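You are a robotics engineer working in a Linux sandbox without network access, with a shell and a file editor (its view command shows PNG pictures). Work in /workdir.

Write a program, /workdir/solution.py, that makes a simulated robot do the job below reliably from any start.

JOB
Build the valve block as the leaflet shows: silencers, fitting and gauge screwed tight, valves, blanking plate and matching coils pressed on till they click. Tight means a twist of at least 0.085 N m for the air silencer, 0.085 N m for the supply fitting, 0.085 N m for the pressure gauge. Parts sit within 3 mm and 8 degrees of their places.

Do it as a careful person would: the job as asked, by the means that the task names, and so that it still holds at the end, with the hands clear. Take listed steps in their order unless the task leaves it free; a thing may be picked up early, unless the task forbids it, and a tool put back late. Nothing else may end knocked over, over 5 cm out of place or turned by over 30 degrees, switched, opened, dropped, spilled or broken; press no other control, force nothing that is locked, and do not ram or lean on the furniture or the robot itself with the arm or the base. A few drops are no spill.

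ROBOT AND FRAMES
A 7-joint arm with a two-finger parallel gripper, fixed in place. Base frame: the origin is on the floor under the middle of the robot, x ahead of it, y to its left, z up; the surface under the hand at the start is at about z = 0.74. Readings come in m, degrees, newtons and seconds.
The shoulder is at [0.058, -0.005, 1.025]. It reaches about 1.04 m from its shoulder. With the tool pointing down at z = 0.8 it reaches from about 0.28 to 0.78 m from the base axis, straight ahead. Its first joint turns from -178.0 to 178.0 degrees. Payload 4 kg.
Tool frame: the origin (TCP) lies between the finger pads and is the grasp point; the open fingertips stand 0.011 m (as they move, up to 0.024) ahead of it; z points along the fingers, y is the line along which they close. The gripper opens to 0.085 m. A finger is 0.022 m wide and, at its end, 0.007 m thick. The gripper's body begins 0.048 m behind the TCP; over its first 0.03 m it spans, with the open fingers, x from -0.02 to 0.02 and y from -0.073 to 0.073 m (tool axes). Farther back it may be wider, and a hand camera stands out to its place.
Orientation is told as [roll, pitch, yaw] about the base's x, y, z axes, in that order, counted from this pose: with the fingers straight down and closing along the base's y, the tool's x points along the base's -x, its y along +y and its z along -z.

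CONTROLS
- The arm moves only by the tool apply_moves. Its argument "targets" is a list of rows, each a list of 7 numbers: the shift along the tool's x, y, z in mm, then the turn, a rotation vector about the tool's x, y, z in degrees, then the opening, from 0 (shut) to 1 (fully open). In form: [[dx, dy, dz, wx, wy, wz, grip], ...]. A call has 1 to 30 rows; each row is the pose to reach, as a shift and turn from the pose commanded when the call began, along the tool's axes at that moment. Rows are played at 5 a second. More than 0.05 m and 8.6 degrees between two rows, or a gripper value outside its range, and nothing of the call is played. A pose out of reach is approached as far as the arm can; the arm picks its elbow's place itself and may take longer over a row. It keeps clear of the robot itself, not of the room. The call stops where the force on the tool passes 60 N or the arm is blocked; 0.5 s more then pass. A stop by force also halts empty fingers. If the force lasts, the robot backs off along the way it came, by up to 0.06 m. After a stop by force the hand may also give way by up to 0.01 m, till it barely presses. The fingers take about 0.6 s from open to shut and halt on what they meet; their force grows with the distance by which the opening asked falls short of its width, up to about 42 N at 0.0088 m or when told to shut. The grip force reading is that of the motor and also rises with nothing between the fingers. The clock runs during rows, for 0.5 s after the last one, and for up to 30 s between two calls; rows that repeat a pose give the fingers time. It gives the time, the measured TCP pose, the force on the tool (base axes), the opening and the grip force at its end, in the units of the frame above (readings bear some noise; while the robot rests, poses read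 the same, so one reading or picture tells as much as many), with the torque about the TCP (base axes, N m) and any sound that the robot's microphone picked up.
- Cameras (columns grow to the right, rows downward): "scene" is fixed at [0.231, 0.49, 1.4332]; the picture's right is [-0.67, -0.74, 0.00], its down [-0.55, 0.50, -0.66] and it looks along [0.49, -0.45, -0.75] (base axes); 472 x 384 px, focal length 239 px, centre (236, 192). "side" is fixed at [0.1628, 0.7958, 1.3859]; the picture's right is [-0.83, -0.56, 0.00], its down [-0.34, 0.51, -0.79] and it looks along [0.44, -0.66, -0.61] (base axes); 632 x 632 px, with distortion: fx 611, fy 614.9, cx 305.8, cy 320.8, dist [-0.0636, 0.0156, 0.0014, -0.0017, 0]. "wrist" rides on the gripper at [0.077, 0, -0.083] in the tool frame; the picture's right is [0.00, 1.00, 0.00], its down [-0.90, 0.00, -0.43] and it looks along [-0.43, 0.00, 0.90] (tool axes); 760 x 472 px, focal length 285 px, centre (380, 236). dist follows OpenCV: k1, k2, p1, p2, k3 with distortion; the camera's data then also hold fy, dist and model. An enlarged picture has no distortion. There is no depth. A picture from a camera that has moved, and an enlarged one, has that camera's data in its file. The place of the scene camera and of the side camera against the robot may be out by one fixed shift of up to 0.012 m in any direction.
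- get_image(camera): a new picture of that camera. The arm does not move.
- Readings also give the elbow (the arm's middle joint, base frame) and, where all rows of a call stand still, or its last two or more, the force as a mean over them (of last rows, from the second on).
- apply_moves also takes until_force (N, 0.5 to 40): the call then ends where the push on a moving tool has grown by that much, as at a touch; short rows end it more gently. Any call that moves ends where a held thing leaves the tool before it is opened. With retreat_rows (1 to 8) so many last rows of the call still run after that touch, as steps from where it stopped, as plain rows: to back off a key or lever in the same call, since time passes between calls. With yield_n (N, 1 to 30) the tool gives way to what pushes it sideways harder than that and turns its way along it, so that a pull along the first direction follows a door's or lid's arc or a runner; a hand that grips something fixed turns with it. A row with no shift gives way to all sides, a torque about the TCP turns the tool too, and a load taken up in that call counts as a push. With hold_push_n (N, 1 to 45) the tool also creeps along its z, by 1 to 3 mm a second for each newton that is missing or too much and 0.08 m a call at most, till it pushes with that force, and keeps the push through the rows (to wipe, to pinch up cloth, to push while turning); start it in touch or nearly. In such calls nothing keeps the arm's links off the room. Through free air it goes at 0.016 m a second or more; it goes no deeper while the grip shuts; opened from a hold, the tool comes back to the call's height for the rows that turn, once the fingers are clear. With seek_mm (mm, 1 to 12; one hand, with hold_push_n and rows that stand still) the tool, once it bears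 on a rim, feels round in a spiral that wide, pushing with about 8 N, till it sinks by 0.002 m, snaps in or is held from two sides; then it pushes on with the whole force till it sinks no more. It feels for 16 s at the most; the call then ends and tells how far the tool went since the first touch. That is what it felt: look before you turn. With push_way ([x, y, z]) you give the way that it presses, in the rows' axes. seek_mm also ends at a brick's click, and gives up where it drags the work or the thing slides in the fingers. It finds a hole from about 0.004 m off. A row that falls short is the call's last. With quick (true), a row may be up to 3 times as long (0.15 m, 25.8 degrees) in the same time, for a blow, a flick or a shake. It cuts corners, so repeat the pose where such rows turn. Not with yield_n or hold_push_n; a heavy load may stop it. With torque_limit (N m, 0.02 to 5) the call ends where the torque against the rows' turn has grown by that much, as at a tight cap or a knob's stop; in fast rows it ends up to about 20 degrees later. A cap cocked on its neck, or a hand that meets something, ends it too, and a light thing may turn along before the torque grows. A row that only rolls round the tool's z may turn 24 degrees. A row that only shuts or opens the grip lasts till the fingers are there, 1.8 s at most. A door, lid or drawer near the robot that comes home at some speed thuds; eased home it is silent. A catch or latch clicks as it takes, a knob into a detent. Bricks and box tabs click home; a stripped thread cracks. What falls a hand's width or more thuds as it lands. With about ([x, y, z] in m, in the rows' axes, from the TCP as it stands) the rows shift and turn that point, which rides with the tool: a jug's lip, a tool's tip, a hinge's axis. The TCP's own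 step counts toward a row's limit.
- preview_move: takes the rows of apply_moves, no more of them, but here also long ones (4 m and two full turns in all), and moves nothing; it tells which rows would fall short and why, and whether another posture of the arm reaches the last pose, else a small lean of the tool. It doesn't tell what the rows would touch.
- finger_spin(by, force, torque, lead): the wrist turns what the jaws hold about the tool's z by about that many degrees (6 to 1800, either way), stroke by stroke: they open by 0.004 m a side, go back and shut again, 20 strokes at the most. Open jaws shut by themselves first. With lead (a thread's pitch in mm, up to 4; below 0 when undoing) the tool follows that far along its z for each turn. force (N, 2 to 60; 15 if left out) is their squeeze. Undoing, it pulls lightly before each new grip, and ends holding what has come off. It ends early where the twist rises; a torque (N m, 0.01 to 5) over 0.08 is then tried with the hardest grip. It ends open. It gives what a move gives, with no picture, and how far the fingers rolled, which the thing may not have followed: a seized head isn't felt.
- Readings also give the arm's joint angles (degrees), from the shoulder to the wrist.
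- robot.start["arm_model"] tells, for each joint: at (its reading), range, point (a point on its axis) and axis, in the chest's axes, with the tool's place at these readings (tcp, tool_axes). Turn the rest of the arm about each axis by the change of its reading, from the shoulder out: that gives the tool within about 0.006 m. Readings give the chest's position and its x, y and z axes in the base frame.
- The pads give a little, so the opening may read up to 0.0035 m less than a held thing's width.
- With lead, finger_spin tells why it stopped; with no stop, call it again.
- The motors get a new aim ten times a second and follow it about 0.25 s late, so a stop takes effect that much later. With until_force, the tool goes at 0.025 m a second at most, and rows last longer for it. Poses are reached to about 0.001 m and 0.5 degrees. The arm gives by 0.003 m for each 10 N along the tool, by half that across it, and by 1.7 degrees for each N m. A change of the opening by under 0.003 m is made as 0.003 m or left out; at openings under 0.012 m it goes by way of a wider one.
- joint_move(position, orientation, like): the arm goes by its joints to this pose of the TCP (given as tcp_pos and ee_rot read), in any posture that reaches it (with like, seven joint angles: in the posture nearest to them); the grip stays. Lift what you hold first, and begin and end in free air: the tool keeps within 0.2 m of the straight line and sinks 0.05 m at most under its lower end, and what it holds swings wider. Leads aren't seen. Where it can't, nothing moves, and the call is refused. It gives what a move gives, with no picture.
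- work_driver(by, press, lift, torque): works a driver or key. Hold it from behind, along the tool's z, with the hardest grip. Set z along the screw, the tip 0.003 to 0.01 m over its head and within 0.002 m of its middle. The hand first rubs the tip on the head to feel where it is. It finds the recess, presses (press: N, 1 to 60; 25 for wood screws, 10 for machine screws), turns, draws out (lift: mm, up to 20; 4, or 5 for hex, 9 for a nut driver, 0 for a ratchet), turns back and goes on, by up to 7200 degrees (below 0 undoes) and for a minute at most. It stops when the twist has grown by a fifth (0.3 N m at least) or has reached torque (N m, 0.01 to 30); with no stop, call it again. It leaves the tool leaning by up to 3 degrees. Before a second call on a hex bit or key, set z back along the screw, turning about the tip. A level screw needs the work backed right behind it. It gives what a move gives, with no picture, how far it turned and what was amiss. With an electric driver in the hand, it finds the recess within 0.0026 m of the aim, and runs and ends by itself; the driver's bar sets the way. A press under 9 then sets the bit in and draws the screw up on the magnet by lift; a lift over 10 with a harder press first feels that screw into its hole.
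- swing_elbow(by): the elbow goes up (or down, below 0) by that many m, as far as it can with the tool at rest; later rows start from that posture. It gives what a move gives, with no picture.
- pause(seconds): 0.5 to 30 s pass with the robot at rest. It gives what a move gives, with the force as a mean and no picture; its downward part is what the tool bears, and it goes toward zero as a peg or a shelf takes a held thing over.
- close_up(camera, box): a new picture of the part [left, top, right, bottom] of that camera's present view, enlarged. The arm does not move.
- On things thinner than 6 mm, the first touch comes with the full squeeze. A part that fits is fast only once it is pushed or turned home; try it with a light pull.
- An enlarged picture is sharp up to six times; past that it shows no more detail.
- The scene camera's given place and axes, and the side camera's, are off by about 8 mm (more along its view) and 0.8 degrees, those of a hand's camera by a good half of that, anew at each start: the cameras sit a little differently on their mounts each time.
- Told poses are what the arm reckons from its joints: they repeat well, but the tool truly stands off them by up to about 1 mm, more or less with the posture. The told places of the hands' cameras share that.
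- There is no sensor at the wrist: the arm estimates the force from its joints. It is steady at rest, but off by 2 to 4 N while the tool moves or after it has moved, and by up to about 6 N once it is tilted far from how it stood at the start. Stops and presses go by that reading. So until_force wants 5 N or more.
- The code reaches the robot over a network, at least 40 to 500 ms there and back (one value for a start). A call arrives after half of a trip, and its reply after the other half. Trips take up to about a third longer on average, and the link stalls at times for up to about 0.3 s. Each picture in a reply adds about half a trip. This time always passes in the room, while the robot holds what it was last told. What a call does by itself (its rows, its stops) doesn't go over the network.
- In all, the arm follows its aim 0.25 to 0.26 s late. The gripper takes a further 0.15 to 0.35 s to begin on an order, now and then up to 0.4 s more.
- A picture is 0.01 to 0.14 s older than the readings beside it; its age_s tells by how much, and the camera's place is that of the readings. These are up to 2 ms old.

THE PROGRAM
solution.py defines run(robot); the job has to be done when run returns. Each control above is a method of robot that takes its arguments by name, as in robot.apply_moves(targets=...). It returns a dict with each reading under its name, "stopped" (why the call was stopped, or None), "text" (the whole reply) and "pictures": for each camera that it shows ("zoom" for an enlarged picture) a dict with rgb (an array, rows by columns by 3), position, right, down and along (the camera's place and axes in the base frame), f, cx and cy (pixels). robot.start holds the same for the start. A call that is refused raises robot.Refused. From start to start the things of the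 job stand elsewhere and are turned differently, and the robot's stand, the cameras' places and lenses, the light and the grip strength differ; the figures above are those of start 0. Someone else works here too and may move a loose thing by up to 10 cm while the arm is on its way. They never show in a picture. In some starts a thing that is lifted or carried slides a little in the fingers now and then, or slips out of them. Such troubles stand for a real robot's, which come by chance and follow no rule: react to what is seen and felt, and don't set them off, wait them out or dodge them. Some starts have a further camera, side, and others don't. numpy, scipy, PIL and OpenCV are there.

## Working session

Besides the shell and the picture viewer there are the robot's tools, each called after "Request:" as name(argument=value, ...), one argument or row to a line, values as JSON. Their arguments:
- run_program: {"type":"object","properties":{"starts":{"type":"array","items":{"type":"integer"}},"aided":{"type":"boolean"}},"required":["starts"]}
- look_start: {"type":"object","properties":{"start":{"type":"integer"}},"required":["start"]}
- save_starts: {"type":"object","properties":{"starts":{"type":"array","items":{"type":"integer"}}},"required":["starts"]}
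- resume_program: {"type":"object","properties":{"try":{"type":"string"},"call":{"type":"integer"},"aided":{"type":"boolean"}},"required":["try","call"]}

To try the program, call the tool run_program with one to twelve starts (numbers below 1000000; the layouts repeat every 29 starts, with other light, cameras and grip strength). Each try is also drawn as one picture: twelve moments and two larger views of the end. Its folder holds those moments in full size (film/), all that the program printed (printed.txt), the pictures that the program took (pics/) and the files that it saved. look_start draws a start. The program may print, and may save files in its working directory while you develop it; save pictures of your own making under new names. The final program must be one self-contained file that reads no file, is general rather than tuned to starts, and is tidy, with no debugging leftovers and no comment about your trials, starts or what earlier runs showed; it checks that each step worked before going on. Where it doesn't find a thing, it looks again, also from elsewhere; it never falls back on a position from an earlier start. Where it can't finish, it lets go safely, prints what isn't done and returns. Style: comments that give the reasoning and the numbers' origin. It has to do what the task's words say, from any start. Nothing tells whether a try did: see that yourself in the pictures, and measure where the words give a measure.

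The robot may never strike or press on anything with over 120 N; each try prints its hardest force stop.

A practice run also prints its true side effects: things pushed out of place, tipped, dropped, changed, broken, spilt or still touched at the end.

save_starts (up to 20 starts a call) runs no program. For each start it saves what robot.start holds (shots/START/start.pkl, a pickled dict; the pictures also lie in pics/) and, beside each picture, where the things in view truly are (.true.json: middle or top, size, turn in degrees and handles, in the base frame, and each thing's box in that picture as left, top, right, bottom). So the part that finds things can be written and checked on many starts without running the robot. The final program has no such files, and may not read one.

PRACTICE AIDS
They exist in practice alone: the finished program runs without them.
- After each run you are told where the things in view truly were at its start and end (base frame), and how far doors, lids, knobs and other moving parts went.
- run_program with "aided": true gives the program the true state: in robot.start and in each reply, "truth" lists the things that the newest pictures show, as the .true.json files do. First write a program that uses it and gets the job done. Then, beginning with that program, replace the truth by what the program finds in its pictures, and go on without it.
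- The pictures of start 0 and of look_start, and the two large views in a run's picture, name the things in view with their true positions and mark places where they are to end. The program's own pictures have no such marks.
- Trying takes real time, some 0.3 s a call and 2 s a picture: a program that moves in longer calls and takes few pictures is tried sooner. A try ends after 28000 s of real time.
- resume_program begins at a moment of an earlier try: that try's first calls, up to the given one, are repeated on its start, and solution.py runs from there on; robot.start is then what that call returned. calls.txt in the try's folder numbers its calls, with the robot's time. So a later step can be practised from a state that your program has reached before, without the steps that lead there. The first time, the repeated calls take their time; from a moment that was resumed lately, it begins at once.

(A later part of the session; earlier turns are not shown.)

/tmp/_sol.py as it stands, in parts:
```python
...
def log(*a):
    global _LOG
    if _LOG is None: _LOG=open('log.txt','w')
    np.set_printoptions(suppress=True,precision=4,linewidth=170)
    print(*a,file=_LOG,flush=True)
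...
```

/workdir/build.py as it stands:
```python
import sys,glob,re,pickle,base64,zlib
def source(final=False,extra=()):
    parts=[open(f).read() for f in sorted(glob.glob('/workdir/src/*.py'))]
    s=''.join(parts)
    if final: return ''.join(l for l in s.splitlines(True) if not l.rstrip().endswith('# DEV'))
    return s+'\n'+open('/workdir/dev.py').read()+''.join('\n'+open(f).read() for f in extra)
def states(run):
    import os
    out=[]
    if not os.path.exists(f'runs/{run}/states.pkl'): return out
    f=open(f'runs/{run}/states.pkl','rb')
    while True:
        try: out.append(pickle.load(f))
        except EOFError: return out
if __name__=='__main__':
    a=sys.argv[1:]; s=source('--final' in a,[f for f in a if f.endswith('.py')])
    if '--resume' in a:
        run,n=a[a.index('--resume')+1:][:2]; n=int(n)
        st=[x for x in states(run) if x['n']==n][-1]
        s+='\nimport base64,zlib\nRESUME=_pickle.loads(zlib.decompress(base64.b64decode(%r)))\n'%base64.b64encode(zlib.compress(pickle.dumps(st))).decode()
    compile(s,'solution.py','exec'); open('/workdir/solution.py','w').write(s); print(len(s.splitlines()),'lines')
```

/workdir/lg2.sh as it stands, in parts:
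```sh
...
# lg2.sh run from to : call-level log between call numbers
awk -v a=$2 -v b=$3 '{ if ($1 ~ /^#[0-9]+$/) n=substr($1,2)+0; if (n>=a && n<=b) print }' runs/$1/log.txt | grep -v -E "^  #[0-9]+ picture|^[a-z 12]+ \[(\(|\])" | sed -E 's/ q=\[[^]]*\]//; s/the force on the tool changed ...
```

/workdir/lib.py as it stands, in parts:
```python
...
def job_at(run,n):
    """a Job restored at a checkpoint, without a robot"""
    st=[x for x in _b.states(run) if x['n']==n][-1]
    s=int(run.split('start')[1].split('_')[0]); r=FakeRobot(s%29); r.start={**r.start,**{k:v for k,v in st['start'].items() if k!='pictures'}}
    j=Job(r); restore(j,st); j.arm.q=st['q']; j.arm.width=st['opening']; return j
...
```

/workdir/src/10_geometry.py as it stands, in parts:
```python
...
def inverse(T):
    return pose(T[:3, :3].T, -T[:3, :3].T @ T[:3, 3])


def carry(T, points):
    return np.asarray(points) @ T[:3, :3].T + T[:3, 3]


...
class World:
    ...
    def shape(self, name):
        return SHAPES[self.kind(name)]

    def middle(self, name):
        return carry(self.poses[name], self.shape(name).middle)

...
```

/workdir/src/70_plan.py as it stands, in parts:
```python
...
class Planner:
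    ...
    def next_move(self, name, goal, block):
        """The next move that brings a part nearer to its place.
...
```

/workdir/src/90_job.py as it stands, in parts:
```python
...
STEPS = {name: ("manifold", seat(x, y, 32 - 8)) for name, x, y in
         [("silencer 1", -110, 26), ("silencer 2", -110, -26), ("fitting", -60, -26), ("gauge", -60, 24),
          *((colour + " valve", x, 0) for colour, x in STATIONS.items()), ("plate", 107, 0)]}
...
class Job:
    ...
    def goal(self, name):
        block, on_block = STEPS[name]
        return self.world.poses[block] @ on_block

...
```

```bash
cd /workdir; L=runs/032_start4007/log.txt; n=$(grep -n "checkpoint.*gauge" $L | head -1 | cut -d: -f1); tail -n +$n $L | grep -v "picture\|^gauge \[" | sed -E 's/ q=\[[^]]*\]//; s/ F=\[[^]]*\]//; s/ err\[[^]]*\]//; s/ gf=[0-9.]+//; s/ +/ /g' | cut -c1-150 | sed -n 1,62p
```

```text
== checkpoint 217 gauge
 #218 t=684.9 joint_move p=[0.3167, 0.5725, 1.0075] r=[0.7, 5.0, -170.2] w=27.6 
 #219 t=687.6 joint_move p=[0.2752, 0.6109, 1.0001] r=[-0.6, 5.1, -130.0] w=27.6 
 #220 t=690.2 joint_move p=[0.233, 0.6496, 0.9931] r=[-0.1, 7.8, -90.0] w=27.6 
 #222 t=693.2 joint_move p=[0.2436, 0.6521, 0.9935] r=[-10.6, 4.6, -129.4] w=27.6 
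 #223 t=695.8 joint_move p=[0.2539, 0.6542, 0.9928] r=[-15.4, -6.9, -167.8] w=27.6 
 #224 t=698.3 joint_move p=[0.2645, 0.6561, 0.9931] r=[-9.3, -20.8, 153.2] w=27.6 
== at gauge [0.2331 0.7138 0.7596] 90
== move gauge -> None cost 2.9 lean 90 w 52 [0.3334 0.4495 0.76 ]
 #226 t=706.8 apply_moves 4 p=[0.2642, 0.6563, 0.9929] r=[-9.3, -20.8, 153.3] w=64.8 
 #227 t=708.9 joint_move p=[0.2439, 0.6759, 0.9048] r=[-11.8, 3.4, -168.5] w=64.8 
 #228 t=711.2 joint_move p=[0.2236, 0.6959, 0.8157] r=[0.2, 19.9, -117.1] w=64.8 
pre-grasp gauge 0.96 1.0 [-1.3 -0.5 0. 0. 0. 0.1]
 #230 t=712.5 apply_moves 1 p=[0.2255, 0.7017, 0.794] r=[0.2, 19.8, -117.1] w=64.8 
 #231 t=714.0 apply_moves 1 {'until_force': 10} p=[0.2294, 0.7085, 0.7728] r=[0.2, 19.9, -117.1] w=64.8 
 #232 t=715.8 apply_moves 4 p=[0.2297, 0.7085, 0.7735] r=[0.2, 19.9, -117.1] w=51.9 
 #233 t=717.1 apply_moves 3 p=[0.2295, 0.7091, 0.8037] r=[0.1, 19.8, -117.2] w=51.9 
 #234 t=718.0 joint_move p=[0.2294, 0.7097, 0.8064] r=[0.1, 20.1, -117.1] w=0.0 stopped: the held thing left the tool; the commanded pose is now the m
TROUBLE the gauge slipped out of the fingers
 #235 t=719.4 apply_moves 4 p=[0.2294, 0.7094, 0.8047] r=[0.1, 19.9, -117.1] w=0.0 
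 #236 t=721.2 apply_moves 4 p=[0.2294, 0.7094, 0.8046] r=[0.1, 19.9, -117.1] w=12.0 
 #237 t=722.3 apply_moves 2 p=[0.2219, 0.6952, 0.8468] r=[0.1, 20.0, -117.2] w=12.0 
 #238 t=724.0 joint_move p=[0.2899, 0.5822, 0.9309] r=[2.1, 14.5, -133.3] w=12.0 
 #239 t=725.5 joint_move p=[0.3583, 0.4704, 1.0144] r=[-0.1, 7.9, -150.1] w=12.0 
block found manifold [0.99, 0.99, 0.5, 0.08] 0.85 0.3 0.1
 #241 t=729.4 joint_move p=[0.1988, 0.5764, 1.0058] r=[0.1, 7.8, -89.8] w=12.0 
block found fitting holder [0.98, 0.98, 0.98, 0.08] 0.99 0.5 0.0
== checkpoint 242 gauge
 #243 t=731.6 joint_move p=[0.2298, 0.6446, 0.9991] r=[0.0, 7.7, -89.9] w=12.0 
 #245 t=734.5 joint_move p=[0.2403, 0.6466, 0.9994] r=[-10.7, 4.7, -129.8] w=12.0 
 #246 t=737.0 joint_move p=[0.25, 0.6494, 0.9995] r=[-15.2, -7.0, -167.8] w=12.0 
 #247 t=739.6 joint_move p=[0.2607, 0.6512, 0.9999] r=[-9.0, -20.9, 153.1] w=12.0 
== at gauge [0.2234 0.7319 0.7552] 67
== move gauge -> fitting holder cost 1.3 lean 38 w 40 [0.2413 0.6407 0.7469]
 #249 t=744.2 apply_moves 4 p=[0.2606, 0.6512, 0.9997] r=[-9.1, -20.8, 153.2] w=46.8 
 #250 t=746.1 joint_move p=[0.2558, 0.7098, 0.8178] r=[0.1, -28.6, 145.8] w=46.8 
pre-grasp gauge 0.99 1.0 [ 1.6 -1.6 -0.1 0. 0. -0.2]
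 #252 t=747.3 apply_moves 1 p=[0.2486, 0.714, 0.7982] r=[0.1, -28.6, 145.9] w=46.8 
 #253 t=748.9 apply_moves 1 {'until_force': 10} p=[0.2403, 0.7199, 0.7782] r=[0.1, -28.6, 145.9] w=46.8 
 #254 t=750.7 apply_moves 4 p=[0.2404, 0.7198, 0.7783] r=[0.1, -28.6, 145.9] w=39.2 
 #255 t=751.9 apply_moves 3 p=[0.2401, 0.7196, 0.808] r=[0.1, -28.5, 145.9] w=39.2 
 #256 t=753.1 joint_move p=[0.2405, 0.7203, 0.8387] r=[0.0, -28.6, 145.9] w=39.2 
 #257 t=756.0 joint_move p=[0.2429, 0.7037, 0.8385] r=[-18.2, -24.3, -170.9] w=39.2 
 #258 t=758.9 joint_move p=[0.2463, 0.6871, 0.8374] r=[-29.9, -10.5, -132.5] w=39.2 
 #259 t=761.9 joint_move p=[0.2489, 0.67, 0.8377] r=[-32.4, 8.5, -98.3] w=39.2 
 #260 t=764.8 joint_move p=[0.2517, 0.6528, 0.8382] r=[-23.6, 27.7, -62.5] w=39.2 
 #261 t=767.7 joint_move p=[0.2542, 0.637, 0.8377] r=[-0.4, 38.0, -17.3] w=39.2 
 #262 t=768.7 joint_move p=[0.2547, 0.6368, 0.8192] r=[0.1, 38.2, -17.1] w=39.2 
hold gauge 0.8 1.0 0.92 [ 1.5 -1. -0. ] [-0.9 -0.7 3.9] [-0. 1.5 -0. ]
block fitting holder 1.0 0.63 [ 0.1 -1.5 -0.7 0. -0. 0. ]
 #264 t=769.8 apply_moves 1 p=[0.255, 0.6355, 0.8142] r=[0.1, 36.5, -17.1] w=39.2 
 #265 t=770.9 apply_moves 1 {'until_force': 7} p=[0.255, 0.6354, 0.8024] r=[0.1, 36.6, -17.1] w=39.2 
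lowered gauge fitting holder 0.1
 #266 t=772.8 apply_moves 4 p=[0.2552, 0.6355, 0.8019] r=[0.1, 36.6, -17.1] w=51.2 
 #267 t=773.8 apply_moves 2 p=[0.2808, 0.628, 0.8384] r=[0.1, 36.6, -17.1] w=51.2 
 #268 t=776.3 joint_move p=[0.2553, 0.6083, 1.0063] r=[-0.2, 8.0, -29.9] w=51.2 
block found fitting holder [0.99, 0.99, 0.99, 0.2] 0.81 0.2 0.0
== checkpoint 269 gauge
 #270 t=778.9 joint_move p=[0.2738, 0.5829, 1.0063] r=[-0.2, 8.0, -60.1] w=51.2 
 #272 t=782.1 joint_move p=[0.2198, 0.5481, 0.9958] r=[22.8, -11.6, -4.8] w=51.2 
== at gauge [0.2402 0.6405 0.7715] 5
== move gauge -> manifold cost 0.2 lean 0 w 40 [0.3876 0.5619 0.7639]
```

```bash
cd /workdir; cat > solution.py <<'E'
import numpy as np
def show(robot,r,label):
    t=robot.get_image(camera='side' if 'side' in robot.start.get('pictures',{}) else 'scene')['truth']; t=t['things'] if isinstance(t,dict) else t
    w=robot.get_image(camera='wrist')['truth']; w=w['things'] if isinstance(w,dict) else w
    print(label,r['t'],r['tcp_pos'],r['ee_rot'],r['gripper_width'],r['grip_force'],r['stopped'],[l for l in r['text'].split('\n') if 'heard' in l],[(x['centre'],x['tilt']) for x in t+w if 'gauge' in x['name']][:1])
def run(robot):
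    s=robot.start; print(s['t'],s['tcp_pos'],s['gripper_width'],s['grip_force'],s['stopped'])
    r=robot.apply_moves(targets=[[0,0,0,0,0,0,0]]*4); show(robot,r,'shut')
    for k in range(3):
        r=robot.pause(seconds=1); show(robot,r,'wait')
E
```

```text
(no output)
```

Request:
resume_program(
  try="031_start4007",
  call=248,
  aided=true,
)

```text
start 4007: the program ran to its end; ended at 719 s after 12 calls; force stops 0; side effects: vb gauge on the floor; picture: runs/033_start4007/film.png
truly, at the start (base frame, m): valve manifold middle [0.412, 0.5, 0.756], turned -44.0 degrees; air silencer middle [0.232, 0.52, 0.748], turned 85.0 degrees; air silencer middle [0.307, 0.417, 0.748], turned -84.0 degrees; supply fitting middle [0.151, 0.753, 0.749], turned 57.0 degrees; pressure gauge middle [0.232, 0.713, 0.76], turned 153.0 degrees; blue valve middle [0.669, 0.188, 0.754], turned -64.0 degrees; red valve middle [0.576, 0.09, 0.75], turned 62.0 degrees; yellow valve middle [0.642, 0.326, 0.755], turned 63.0 degrees; blanking plate middle [0.367, 0.393, 0.752], turned -40.0 degrees; blue solenoid coil middle [0.228, 0.431, 0.753], turned 141.0 degrees; red solenoid coil middle [0.459, 0.24, 0.753], turned 144.0 degrees; yellow solenoid coil middle [0.378, 0.316, 0.753], turned -159.0 degrees; valve holder middle [0.6, 0.273, 0.747], turned -36.0 degrees
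truly, at the end (base frame, m): valve manifold middle [0.412, 0.5, 0.756], turned -44.0 degrees; air silencer middle [0.352, 0.596, 0.785], turned 85.0 degrees; air silencer middle [0.316, 0.559, 0.785], turned 171.0 degrees; supply fitting middle [0.352, 0.524, 0.782], turned -134.0 degrees; pressure gauge middle [-0.12, 0.466, 0.016], turned -43.0 degrees; blue valve middle [0.669, 0.188, 0.754], turned -64.0 degrees; red valve middle [0.576, 0.09, 0.75], turned 62.0 degrees; yellow valve middle [0.642, 0.326, 0.755], turned 63.0 degrees; blanking plate middle [0.367, 0.393, 0.752], turned -40.0 degrees; blue solenoid coil middle [0.228, 0.431, 0.753], turned 141.0 degrees; red solenoid coil middle [0.459, 0.24, 0.753], turned 144.0 degrees; yellow solenoid coil middle [0.378, 0.316, 0.753], turned -159.0 degrees; fitting holder middle [0.2, 0.638, 0.747], turned -45.0 degrees; valve block leaflet middle [0.516, 0.642, 0.873], turned -47.0 degrees
712.2 [0.1234, 0.5784, 0.8302] 0.03 1.6 None
shut 712.6 [0.1237, 0.5784, 0.8301] [-0.2, -45.1, -179.2] 0.0132 2.6 stopped in row 1: the held thing left the tool; the commanded pose is now the measured one [] [([-0.036, 0.477, 0.023], 67)]
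wait 714.6 [0.1237, 0.5784, 0.8301] [-0.3, -45.1, -179.2] 0.0 33.0 None [] [([-0.086, 0.454, 0.016], 66)]
wait 716.6 [0.1237, 0.5784, 0.8301] [-0.3, -45.1, -179.2] 0.0 33.4 None [] [([-0.12, 0.466, 0.016], 66)]
wait 718.6 [0.1237, 0.5784, 0.8301] [-0.3, -45.1, -179.2] 0.0 33.0 None [] [([-0.12, 0.466, 0.016], 66)]
```

```bash
cd /workdir; cat > t31.py <<'E'
from mc import *
import re,glob
out=[]
for f in sorted(glob.glob('runs/02[125]_start*/log.txt'))+sorted(glob.glob('runs/01[89]_start*/log.txt'))+['runs/032_start4007/log.txt']:
    run=f.split('/')[1]; cp=None
    for l in open(f):
        if l.startswith('== checkpoint'): cp=l.split(None,3)[2:]
        if l.startswith('== move') and '-> None' in l: out.append((run,int(cp[0]),cp[1].strip()))
S={}
for k,(run,n,name) in enumerate(out):
    if k%int(sys.argv[1]): continue
    j=job_at(run,n); t=time.time()
    if name not in j.world.poses: continue
    try: m=j.planner.next_move(name,j.goal(name),STEPS[name][0])
    except Trouble: print(run,name,'NONE',flush=True); continue
    if m.block: continue
    p=carry(inverse(j.world.bench),carry(m.destination,j.world.shape(m.name).middle)); w=j.world; d=np.linalg.norm(carry(m.destination,w.shape(m.name).middle)-w.middle(m.name))
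    print(run,name,'edge %.2f'%min(.25+p[1],.56-abs(p[0])),'cost %.1f'%m.cost,'carry %.2f'%d,'t %.0f'%(time.time()-t),flush=True)
E
python3 build.py >/dev/null; timeout 560 python3 t31.py 3 > t31a.txt; wc -l t31a.txt; grep -o "edge [0-9.]*" t31a.txt | sort | uniq -c | tr '\n' ';'; grep -c NONE t31a.txt
```

```text
35 t31a.txt
      9 edge 0.05;      3 edge 0.07;      3 edge 0.08;     16 edge 0.09;      2 edge 0.10;      1 edge 0.11;      1 edge 0.28;0
```

```bash
cd /workdir && ls && grep -n "def free_spots" -A 60 src/70_plan.py
```

```text
__pycache__
base.py
build.py
cal008.pkl
cal14.npy
close008_0.pkl
close008_10.pkl
close008_12.pkl
close008_21.pkl
close008_3.pkl
close008_5.pkl
dev.py
ed.py
ex1.py
ex2.py
ex3.py
ex4.py
ex5.py
ex6.py
hov_res.pkl
hovers.pkl
keep
kin.py
lg.sh
lg2.sh
lib.py
m1.py
m2.py
mc.py
mc0.txt
mc1.txt
only.py
pics
runs
sheet.py
shots
show.py
solution.py
spin_t.py
src
start0
stop.py
stop2.py
sumr.sh
t.py
t10.py
t11.py
t12.py
t13.py
t14.py
t15.py
t16.py
t17.py
t18.py
t19.py
t2.py
t20.py
t21.py
t22.py
t23.py
t24.py
t25.py
t26.py
t27.py
t28.py
t3.py
t30.py
t30.txt
t31.py
t31a.txt
t4.py
t5.py
t6.py
tab.py
v
world008_0.pkl
world008_10.pkl
world008_3.pkl
250:    def free_spots(self, name, count, avoid):
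251-        """Roomy places on the bench, well in from its edge, at an easy reach and away from the point `avoid`."""
252-        world, spots = self.world, []
253-        for point in carry(world.bench, [(x, y, 0.012) for x in np.arange(-0.48, 0.49, 0.02) for y in np.arange(-0.2, 0.1, 0.02)]):
254-            out = np.linalg.norm((point - self.arm.kin.shoulder)[:2])
255-            room = world.room(point[None], 0, [name], 0.09, floor=False)
256-            edge = 0.25 + carry(inverse(world.bench), point)[1]
257-            if room > 0.6 * world.shape(name).radius + 0.012 and (avoid is None or np.linalg.norm(point - avoid) > 0.13):
258-                spots.append((12 * (0.09 - room) + 6 * max(0, out - 0.58) + 6 * max(0, 0.09 - edge)
259-                              + 0.6 * np.linalg.norm(point - world.middle(name)), point))
260-        kept = []
261-        for cost, point in sorted(spots, key=lambda s: s[0]):
262-            if len(kept) < count and all(np.linalg.norm(point - other) > 0.07 for _, other in kept):
263-                kept.append((cost, point))
264-        return kept
265-
266-    def to_bench(self, name, then=None, picks=None, avoid=None):
267-        """Lay the part down elsewhere, turned so that the step `then` becomes possible."""
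268-        shape, R = self.world.shape(name), self.world.poses[name][:3, :3]
269-        picks, destinations = picks or self.picks(name, ALL_LEANS) or self.picks(name, ALL_LEANS, awkward=True), []
270-        spots = self.free_spots(name, 3, avoid) if picks else []
271-        for (way_cost, way), (cost, point), yaw in itertools.product(resting_ways(name, R), spots, np.arange(0, 360, 30) * DEG):
272-            height, turned = BENCH_Z - ((shape.corners - shape.middle) @ way[2]).min(), turn(Z, yaw) @ way
273-            T = pose(turned, np.r_[point[:2], height] - turned @ shape.middle)
274-            if self.vacant(name, T, []):
275-                onward = self.supposing(name, T, lambda: self.picks(name, (0, 45)))
276-                destinations.append((way_cost + cost + (onward[0][0] if onward else 2), T))
277-        return self.best(name, picks, destinations, None, then)
278-
279-    def pushers(self, name, way):
280-        """(cost, grasps, posture) for each way to draw the shut fingers along `way` from just behind a part, best first."""
281-        world, T, shape, hand = self.world, self.world.poses[name], self.world.shape(name), Hand.at(0)
282-        middle, foot, along, found = world.middle(name), carry(T, shape.corners)[:, 2].min(), unit(way), []
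283-        across, side = unit(np.cross(middle - self.arm.kin.shoulder, Z)), np.cross(Z, along)
284-        for lean, roll in itertools.product((0, 20, 35, 50), range(0, 360, 45)):
285-            R = turn(across, lean * DEG) @ turn(Z, roll * DEG) @ np.c_[-along, side, -Z]
286-            # The tips' lowest corner stays 3 mm above what the part lies on.
287-            over = pose(R, np.r_[(middle - fingertip(0) * R[:, 2])[:2], foot + 3 * MM - (hand.points @ R[2]).min()])
288-            for aside in (0, -0.25, 0.25, -0.5, 0.5) if self.arm.kin.postures(over, self.arm.q) else ():
289-                tool = shifted(over, shape.radius * aside * side - (shape.radius + 0.04) * along)
290-                for _ in range(8):      # creep up to 3 mm from the part
291-                    clear = (shape.distance(carry(inverse(T) @ tool, hand.points)) - hand.radii).min()
292-                    tool = shifted(tool, (clear - 3 * MM) * along)
293-                path = (shifted(tool, s * way) for s in np.linspace(0, 1, 6))
294-                if clear < 4 * MM and all(world.hand_room(step, 0, [name]) > self.ROOM for step in path):
295-                    found.append(self.stand(name, T, [Grasp(inverse(T) @ tool, 0, 3 * abs(aside))]))
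296-        return sorted(filter(None, found), key=lambda f: f[0] + f[1][0].cost)
297-
298-    def to_open(self, name):
299-        """Slide a part that lies hard against something to where it can be taken; short ways to roomy places first."""
300-        world, T, ways = self.world, self.world.poses[name], []
301-        skin = carry(T, world.shape(name).skin) + 2 * MM * Z
302-        for length, heading in itertools.product((0.03, 0.05, 0.08), np.arange(0, 360, 15) * DEG):
303-            way = length * turn(Z, heading) @ world.bench[:3, 0]
304-            rooms = [world.room(skin + s * way, 0, [name], floor=False) for s in np.linspace(0, 1, 6)]
305-            if min(rooms) > min(rooms[0], 0) - MM and world.on_bench(world.middle(name) + way, 0.04):
306-                ways.append((length - 2 * rooms[-1], way))
307-        for _, way in sorted(ways, key=lambda w: w[0]):
308-            if self.supposing(name, shifted(T, way), lambda: len(self.picks(name, ALL_LEANS)) > 1):
309-                move = self.best(name, self.pushers(name, way), [(0, shifted(T, way))], None)
310-                if move:
```

```bash
cd /workdir && cat src/80_hands.py
```

```text
# ---------------------------------------------------------------- picking, placing and fastening

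# The task asks for 0.085 N m.  The fingers begin to slip on the silencer's cone at 0.2 to 0.3 N m.
TORQUE, LEAST_TORQUE = 0.15, 0.115
PITCH = 1.3                 # mm; a G 1/4 thread has 1.34
PUSHES = (22, 32, 42)       # N; push fits take up to 30, and the force reading may be off by 6


class Hands:
    """Carries out the planner's moves and checks each stage."""

    def __init__(self, scene, planner):
        self.scene, self.planner = scene, planner
        self.camera, self.arm, self.world = scene.camera, scene.arm, scene.world

    def go_near(self, T, q):
        found = self.arm.kin.reach(T, q)
        if not found:
            raise Trouble("the place is out of reach")
        self.arm.travel(*found)

    def go_straight(self, T, **options):
        return self.arm.line((self.arm.kin.reach(T, self.arm.q) or [T])[0], **options)

    def back_off(self, by, **options):
        return self.go_straight(shifted(self.arm.T, by), **options)

    def grip(self, name, grasp, q):
        """Close the fingers on a part where it lies."""
        arm, world = self.arm, self.world
        shape, T = world.shape(name), world.poses[name]
        tool = T @ grasp.skew @ grasp.tool
        back = -Planner.BACK * tool[:3, 2]
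        self.planner.tried.append(tool)
        arm.grip(self.planner.room(name, tool, grasp)[1])
        self.go_near(shifted(tool, back), q)
        # A last look, from the very posture of the grasp: it may have been moved in the meantime.
        guess = best_fit(name, [T], leeway(1.5, 0.1, 0.1, 2), [self.camera.take_of(carry(T, shape.corners))])
        log("pre-grasp", name, round(guess.support, 2), round(guess.seen, 2), (guess.moved / ([MM] * 3 + [DEG] * 3)).round(1))  # DEV
        seen = same_roll(guess.T, T) if family(name) in ROUND_GRIPS else guess.T
        if guess.support < (0.5 if name == "fitting" else 0.62) or gap(seen, T)[1] > 10 * DEG:
            raise Trouble(f"the {name} is not as it was")
        world.poses[name], tool = seen, seen @ grasp.skew @ grasp.tool
        self.go_straight(shifted(tool, 0.5 * back))
        if not arm.line(tool, until_force=10):
            raise Trouble(f"the fingers met something on their way to the {name}")
        opening = arm.opening
        arm.grip(0)
        if not -5 * MM < arm.width - grasp.width < 3 * MM:      # the pads give by up to 3.5 mm
            arm.grip(opening)
            raise Trouble(f"the {name} was not gripped as planned")
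        arm.held, arm.hold, arm.held_width, arm.clicked = name, inverse(grasp.tool), arm.width, False
        del world.poses[name]

    def pick(self, move):
        T, holder = self.world.poses[move.name], holder_for(move.name)
        self.grip(move.name, move.grasp, move.pick)
        if T[2, 2] > 0.85 and SHAPES[holder].distance(carry(inverse(self.world.poses[holder]), T[None, :3, 3]))[0] < -2 * MM:
            self.draw_out(holder)
        else:
            self.back_off(0.03 * Z, speed=0.06)

    def slide(self, move):
        """Push a part along with the shut fingers.  It weighs 1 N or so; 10 N mean that something is in the way."""
        arm, T = self.arm, self.world.poses[move.name]
        start = T @ move.grasp.tool
        self.planner.tried.append(start)
        arm.grip(0)
        self.go_near(shifted(start, -Planner.BACK * start[:3, 2]), move.pick)
        if not arm.line(start, until_force=10):
            raise Trouble(f"the fingers met something on their way to the {move.name}")
        arm.line(move.destination @ move.grasp.tool, until_force=10)
        self.world.poses[move.name] = shifted(T, (arm.T - start)[:3, 3] * [1, 1, 0])
        self.back_off(3 * MM * unit((T - move.destination)[:3, 3]) - Planner.BACK * start[:3, 2])

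    def draw_out(self, holder):
        """Lift the held part out of its holder.  It is set upright first: a leaning one binds and takes the holder along."""
        arm, T = self.arm, self.arm.T @ self.arm.hold
        pivot, R = carry(T, SHANK / 2 * Z), turn(unit(np.cross(T[:3, 2], Z)), angle_between(T[:3, 2], Z))
        if T[2, 2] < math.cos(1.5 * DEG):
            self.go_straight(pose(R, pivot - R @ pivot) @ arm.T)
        upright = arm.T
        self.back_off(0.022 * Z, speed=0.03)
        left = Guess(holder, self.world.poses[holder], FLAT)
        fit([left], [self.camera.take_of(carry(left.T, left.shape.corners))], (4, 3, 2, 1.2, 0.8))
        log("left", holder, round(left.support, 2), round(left.seen, 2), (left.moved / ([MM] * 3 + [DEG] * 3)).round(1))  # DEV
        if left.seen > 0.1 and left.support < 0.45:
            arm.line(upright, until_force=7)
            self.let_go(arm.held, arm.T @ arm.hold)
            raise Trouble(f"the {holder} came along")

    def check_hold(self, view, slanted):
        """Measure how the part sits in the fingers; between flat pads it can slide and tip.

        One picture tells depth and tilt only to some mm and degrees.  From above, the grasp itself is
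        surer than that, so the picture's word on these is taken only where the part has clearly slid.
        With slanting fingers it is always taken: the same error then shows in the holder, and cancels.
        """
        arm, name, hold = self.arm, self.arm.held, self.arm.hold
        sigma = np.array([1.5 * MM, 1.5 * MM, 3 * MM, 0.1 * DEG, 5 * DEG, 0.1 * DEG])
        firm = best_fit(name, [hold], leeway(1.5, 0.02, 0.02, 0.02), [view], True)
        free = best_fit(name, [hold], sigma, [view], True)
        if free.support < (0.6 if name == "fitting" else 0.8):
            slides = [pose(turn(Y, a * DEG), (x * MM, 0, z * MM)) @ hold for x in (-6, 0, 6) for z in (0, 7) for a in (-16, 0, 16)]
            free = max(free, best_fit(name, slides, 2 * sigma, [view], True), key=lambda g: g.support)
        is_far = gap(free.T, hold)[0] > 4.5 * MM or angle_between(free.T[:3, 2], hold[:3, 2]) > 4 * DEG
        has_slid = is_far and free.support > firm.support + 0.12
        best = free if (has_slid or slanted and not is_far) and free.support > 0.7 else firm
        if best.seen > 0.35 and best.support > 0.5:
            arm.hold = view.hold = same_roll(best.T, hold) if family(name) in ROUND_GRIPS else best.T
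        firm_hold, free_hold = (same_roll(g.T, hold) for g in (firm, free))  # DEV
        log("hold", name, "SLID" if has_slid else "", round(firm.support, 2), round(free.support, 2), round(free.seen, 2), ((firm_hold - hold)[:3, 3] / MM).round(1), ((free_hold - hold)[:3, 3] / MM).round(1), (rotvec(free_hold[:3, :3] @ hold[:3, :3].T) / DEG).round(1))  # DEV

    def hover(self, move):
        """Bring the held part over its place and line it up by a picture of both.  Gives its pose there."""
        arm, world, shape = self.arm, self.world, self.world.shape(move.name)
        above = (travel_in(move.name, move.block) + Planner.HOVER) * Z
        for _ in range(3):
            T = move.destination
            self.go_near(shifted(T @ inverse(arm.hold), above), move.place)
            view = self.camera.take_of(np.vstack([carry(arm.T @ arm.hold, shape.corners), carry(T, shape.corners)]),
                                       0.03 if move.block else 0.008)
            slanted = arm.T[2, 2] > -0.95
            self.check_hold(view, slanted)
            if not move.block:
                break
            was = world.poses[move.block]
            block = Guess(move.block, was, leeway(1.5, 1.5 if slanted else 0.02, 0.02, 0.3))
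            fit([block], [view], (3, 2, 1.2, 0.8))
            log("block", move.block, round(block.support, 2), round(block.seen, 2), (block.moved / ([MM] * 3 + [DEG] * 3)).round(1))  # DEV
            if block.support > 0.5:
                T = block.T @ inverse(was) @ T
                break
            self.scene.locate_block(move.block)
            move.destination = world.poses[move.block] @ inverse(was) @ T
            if gap(move.destination, T)[0] < 1.5 * MM:      # it is where it was, only hard to see from above
                self.go_near(shifted(move.destination @ inverse(arm.hold), above), move.place)
                break
        else:
            raise Trouble(f"the {move.block} is not as it was")
        tool = T @ inverse(arm.hold)
        self.planner.tried.append(tool)
        half_way = shifted(tool, SHANK / 2 * Z)     # the rest of the way goes by feel
        if gap(tool, T @ move.grasp.tool)[1] > 30 * DEG or world.hand_room(half_way, arm.width, floor=False) < 0:
            raise Trouble(f"the {move.name} has slid too far in the fingers")
        return T

    def height(self, T):
        """How far the held part is above its pose T."""
        return (self.arm.measured @ self.arm.hold - T)[2, 3]

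    def lower(self, move, T):
        """Bring the part down until it bears on something."""
        tool = T @ inverse(self.arm.hold)
        self.go_straight(shifted(tool, (travel_in(move.name, move.block) + 4 * MM) * Z))
        self.arm.line(shifted(tool, -0.5 * MM * Z), until_force=7)
        log("lowered", move.name, move.block, round(self.height(T) / MM, 1))  # DEV

    def push_down(self, force, rows, **options):
        self.arm.line(rest=rows, hold_push_n=force, push_way=(-self.arm.T[2, :3]).tolist(), **options)

    def feel_for_hole(self, T):
        """Circle on the rim until the part drops in.  Gives T moved to where that was."""
        arm = self.arm
        self.push_down(10, 2, seek_mm=4)
        arm.relax()
        log("felt", round(self.height(T) / MM, 1), ((arm.measured @ arm.hold - T)[:2, 3] / MM).round(1))  # DEV
        return shifted(T, (arm.measured @ arm.hold - T)[:3, 3] * [1, 1, 0])

    def let_go(self, name, T):
        arm = self.arm
        arm.held, self.world.poses[name] = None, T
        arm.grip(self.planner.room(name, arm.T, Grasp(None, arm.held_width))[1])
        self.back_off(-Planner.BACK * arm.T[:3, 2])

    def enter(self, move, went_in):
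        """Bring the held part to its place, by sight and then by feel.  Gives its pose there.

        `went_in` tries and tells whether it is in.
        """
        for _ in range(3):
            T = self.hover(move)
            self.lower(move, T)
            if went_in(T):
                return T
            T = self.feel_for_hole(T)
            if went_in(T):
                return T
            self.go_straight(shifted(T @ inverse(self.arm.hold), (travel_in(move.name, move.block) + Planner.HOVER) * Z), speed=0.06)
        raise Trouble(f"the {move.name} did not go into its place")

    def put(self, move):
        """Lay the held part on the bench or stand it in its holder, at least half way in."""
        half = travel_in(move.name, move.block) / 2
        self.let_go(move.name, self.enter(move, lambda T: not move.block or self.height(T) < half))

    def press(self, T):
        """Push the held part toward its seat until it clicks.  Tells whether it has at least gone into its holes.

        A part that is 8 mm high and does not give stands on the rims; more force is of no use there.
        """
        arm, before = self.arm, self.height(T)
        for force, limit in zip(PUSHES, (12 * MM, 7.2 * MM)):
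            if not arm.clicked and self.height(T) < limit:
                self.push_down(force, 10)
                log("pressed", arm.held, force, round(self.height(T) / MM, 1), arm.force, arm.clicked)  # DEV
                arm.relax()
        return arm.clicked or self.height(T) < np.clip(before - 1.5 * MM, 3.5 * MM, 5.5 * MM)

    def press_on_top(self, name):
        """Press a part home with the fingertips; the pads alone hold only some 25 to 35 N before they slide."""
        arm, found = self.arm, self.planner.push(name)
        if not found:
            raise Trouble(f"there is no room to press on the {name}")
        _, (grasp,), q = found
        tool = self.world.poses[name] @ grasp.tool
        arm.grip(grasp.width)
        self.go_near(shifted(tool, Planner.BACK * Z), q)
        self.go_straight(shifted(tool, 5 * MM * Z))
        arm.clicked = False
        arm.line(shifted(tool, -3 * MM * Z), until_force=7)
        for force in PUSHES[1:]:
            if not arm.clicked:
                self.push_down(force, 10)
                log("pushed", name, force, round((arm.measured - tool)[2, 3] / MM, 1), arm.force, arm.clicked)  # DEV
                arm.relax()
        self.back_off(Planner.BACK * Z)

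    def screw(self, name, T):
        """Spin the part that stands in its hole until it is tight."""
        arm = self.arm
        arm.held, self.world.poses[name] = None, T
        stops = rolled = 0
        # It takes about three turns.  A weak grip may slip before the full torque; less is still enough.
        for by, torque in [(1440, TORQUE)] + 2 * [(360, TORQUE)] + 3 * [(360, LEAST_TORQUE)]:
            arm.call("finger_spin", by=by, force=15, torque=torque, lead=PITCH)
            arm.opening = arm.width
            stops += "torque asked for" in (arm.reply["stopped"] or "")
            rolled += arm.reply.get("fingers rolled", 0)
            # A second stop shows that the first was the seat.  On the wide gauge every stop drags the
            # light manifold round by some degrees, so there the full count of turns is proof enough.
            tight = stops >= (1 if name == "gauge" and rolled > 1000 else 2)
            if tight or arm.width < 3 * MM:
                break
        log("screwed", name, stops, round(self.height(T) / MM, 1))  # DEV
        self.back_off(-Planner.BACK * arm.T[:3, 2])
        if not tight:
            raise Trouble(f"the {name} did not come tight")

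    def recover(self):
        """After any trouble: get the hand empty and into free air."""
        arm, world = self.arm, self.world
        if arm.held and arm.clicked:        # it is fast, and lifting it would lift the manifold
            self.let_go(arm.held, arm.T @ arm.hold)
        for in_holder in (True, False, False):
            if arm.held:
                with contextlib.suppress(Trouble):
                    self.back_off(0.03 * Z, speed=0.06)
                    move = self.planner.set_down(in_holder)
                    log("== set down", move and move.block)  # DEV
                    if move:
                        self.put(move)
        if arm.opening == 0:
            arm.grip(0)     # after a slip the fingers go on closing, and may catch the part again by its stem
            if arm.width > 3 * MM:      # the last way: well over the bench, and down until it bears on something
                spot = carry(world.bench, np.clip(carry(inverse(world.bench), arm.T[:3, 3]), (-0.5, -0.2, 0), (0.5, 0.2, 1)))
                self.go_straight(pose(arm.T[:3, :3], spot), until_force=6)
                arm.line(pose(arm.T[:3, :3], np.r_[arm.T[:2, 3], BENCH_Z]), until_force=6)
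            if arm.held:
                world.poses[arm.held], arm.held = arm.T @ arm.hold, None
            arm.grip(arm.width + 12 * MM)
        if world.hand_room(arm.T, arm.width) < 0.012 or arm.T[2, 3] < BENCH_Z + 0.1:
            self.back_off(-Planner.BACK * arm.T[:3, 2])
```

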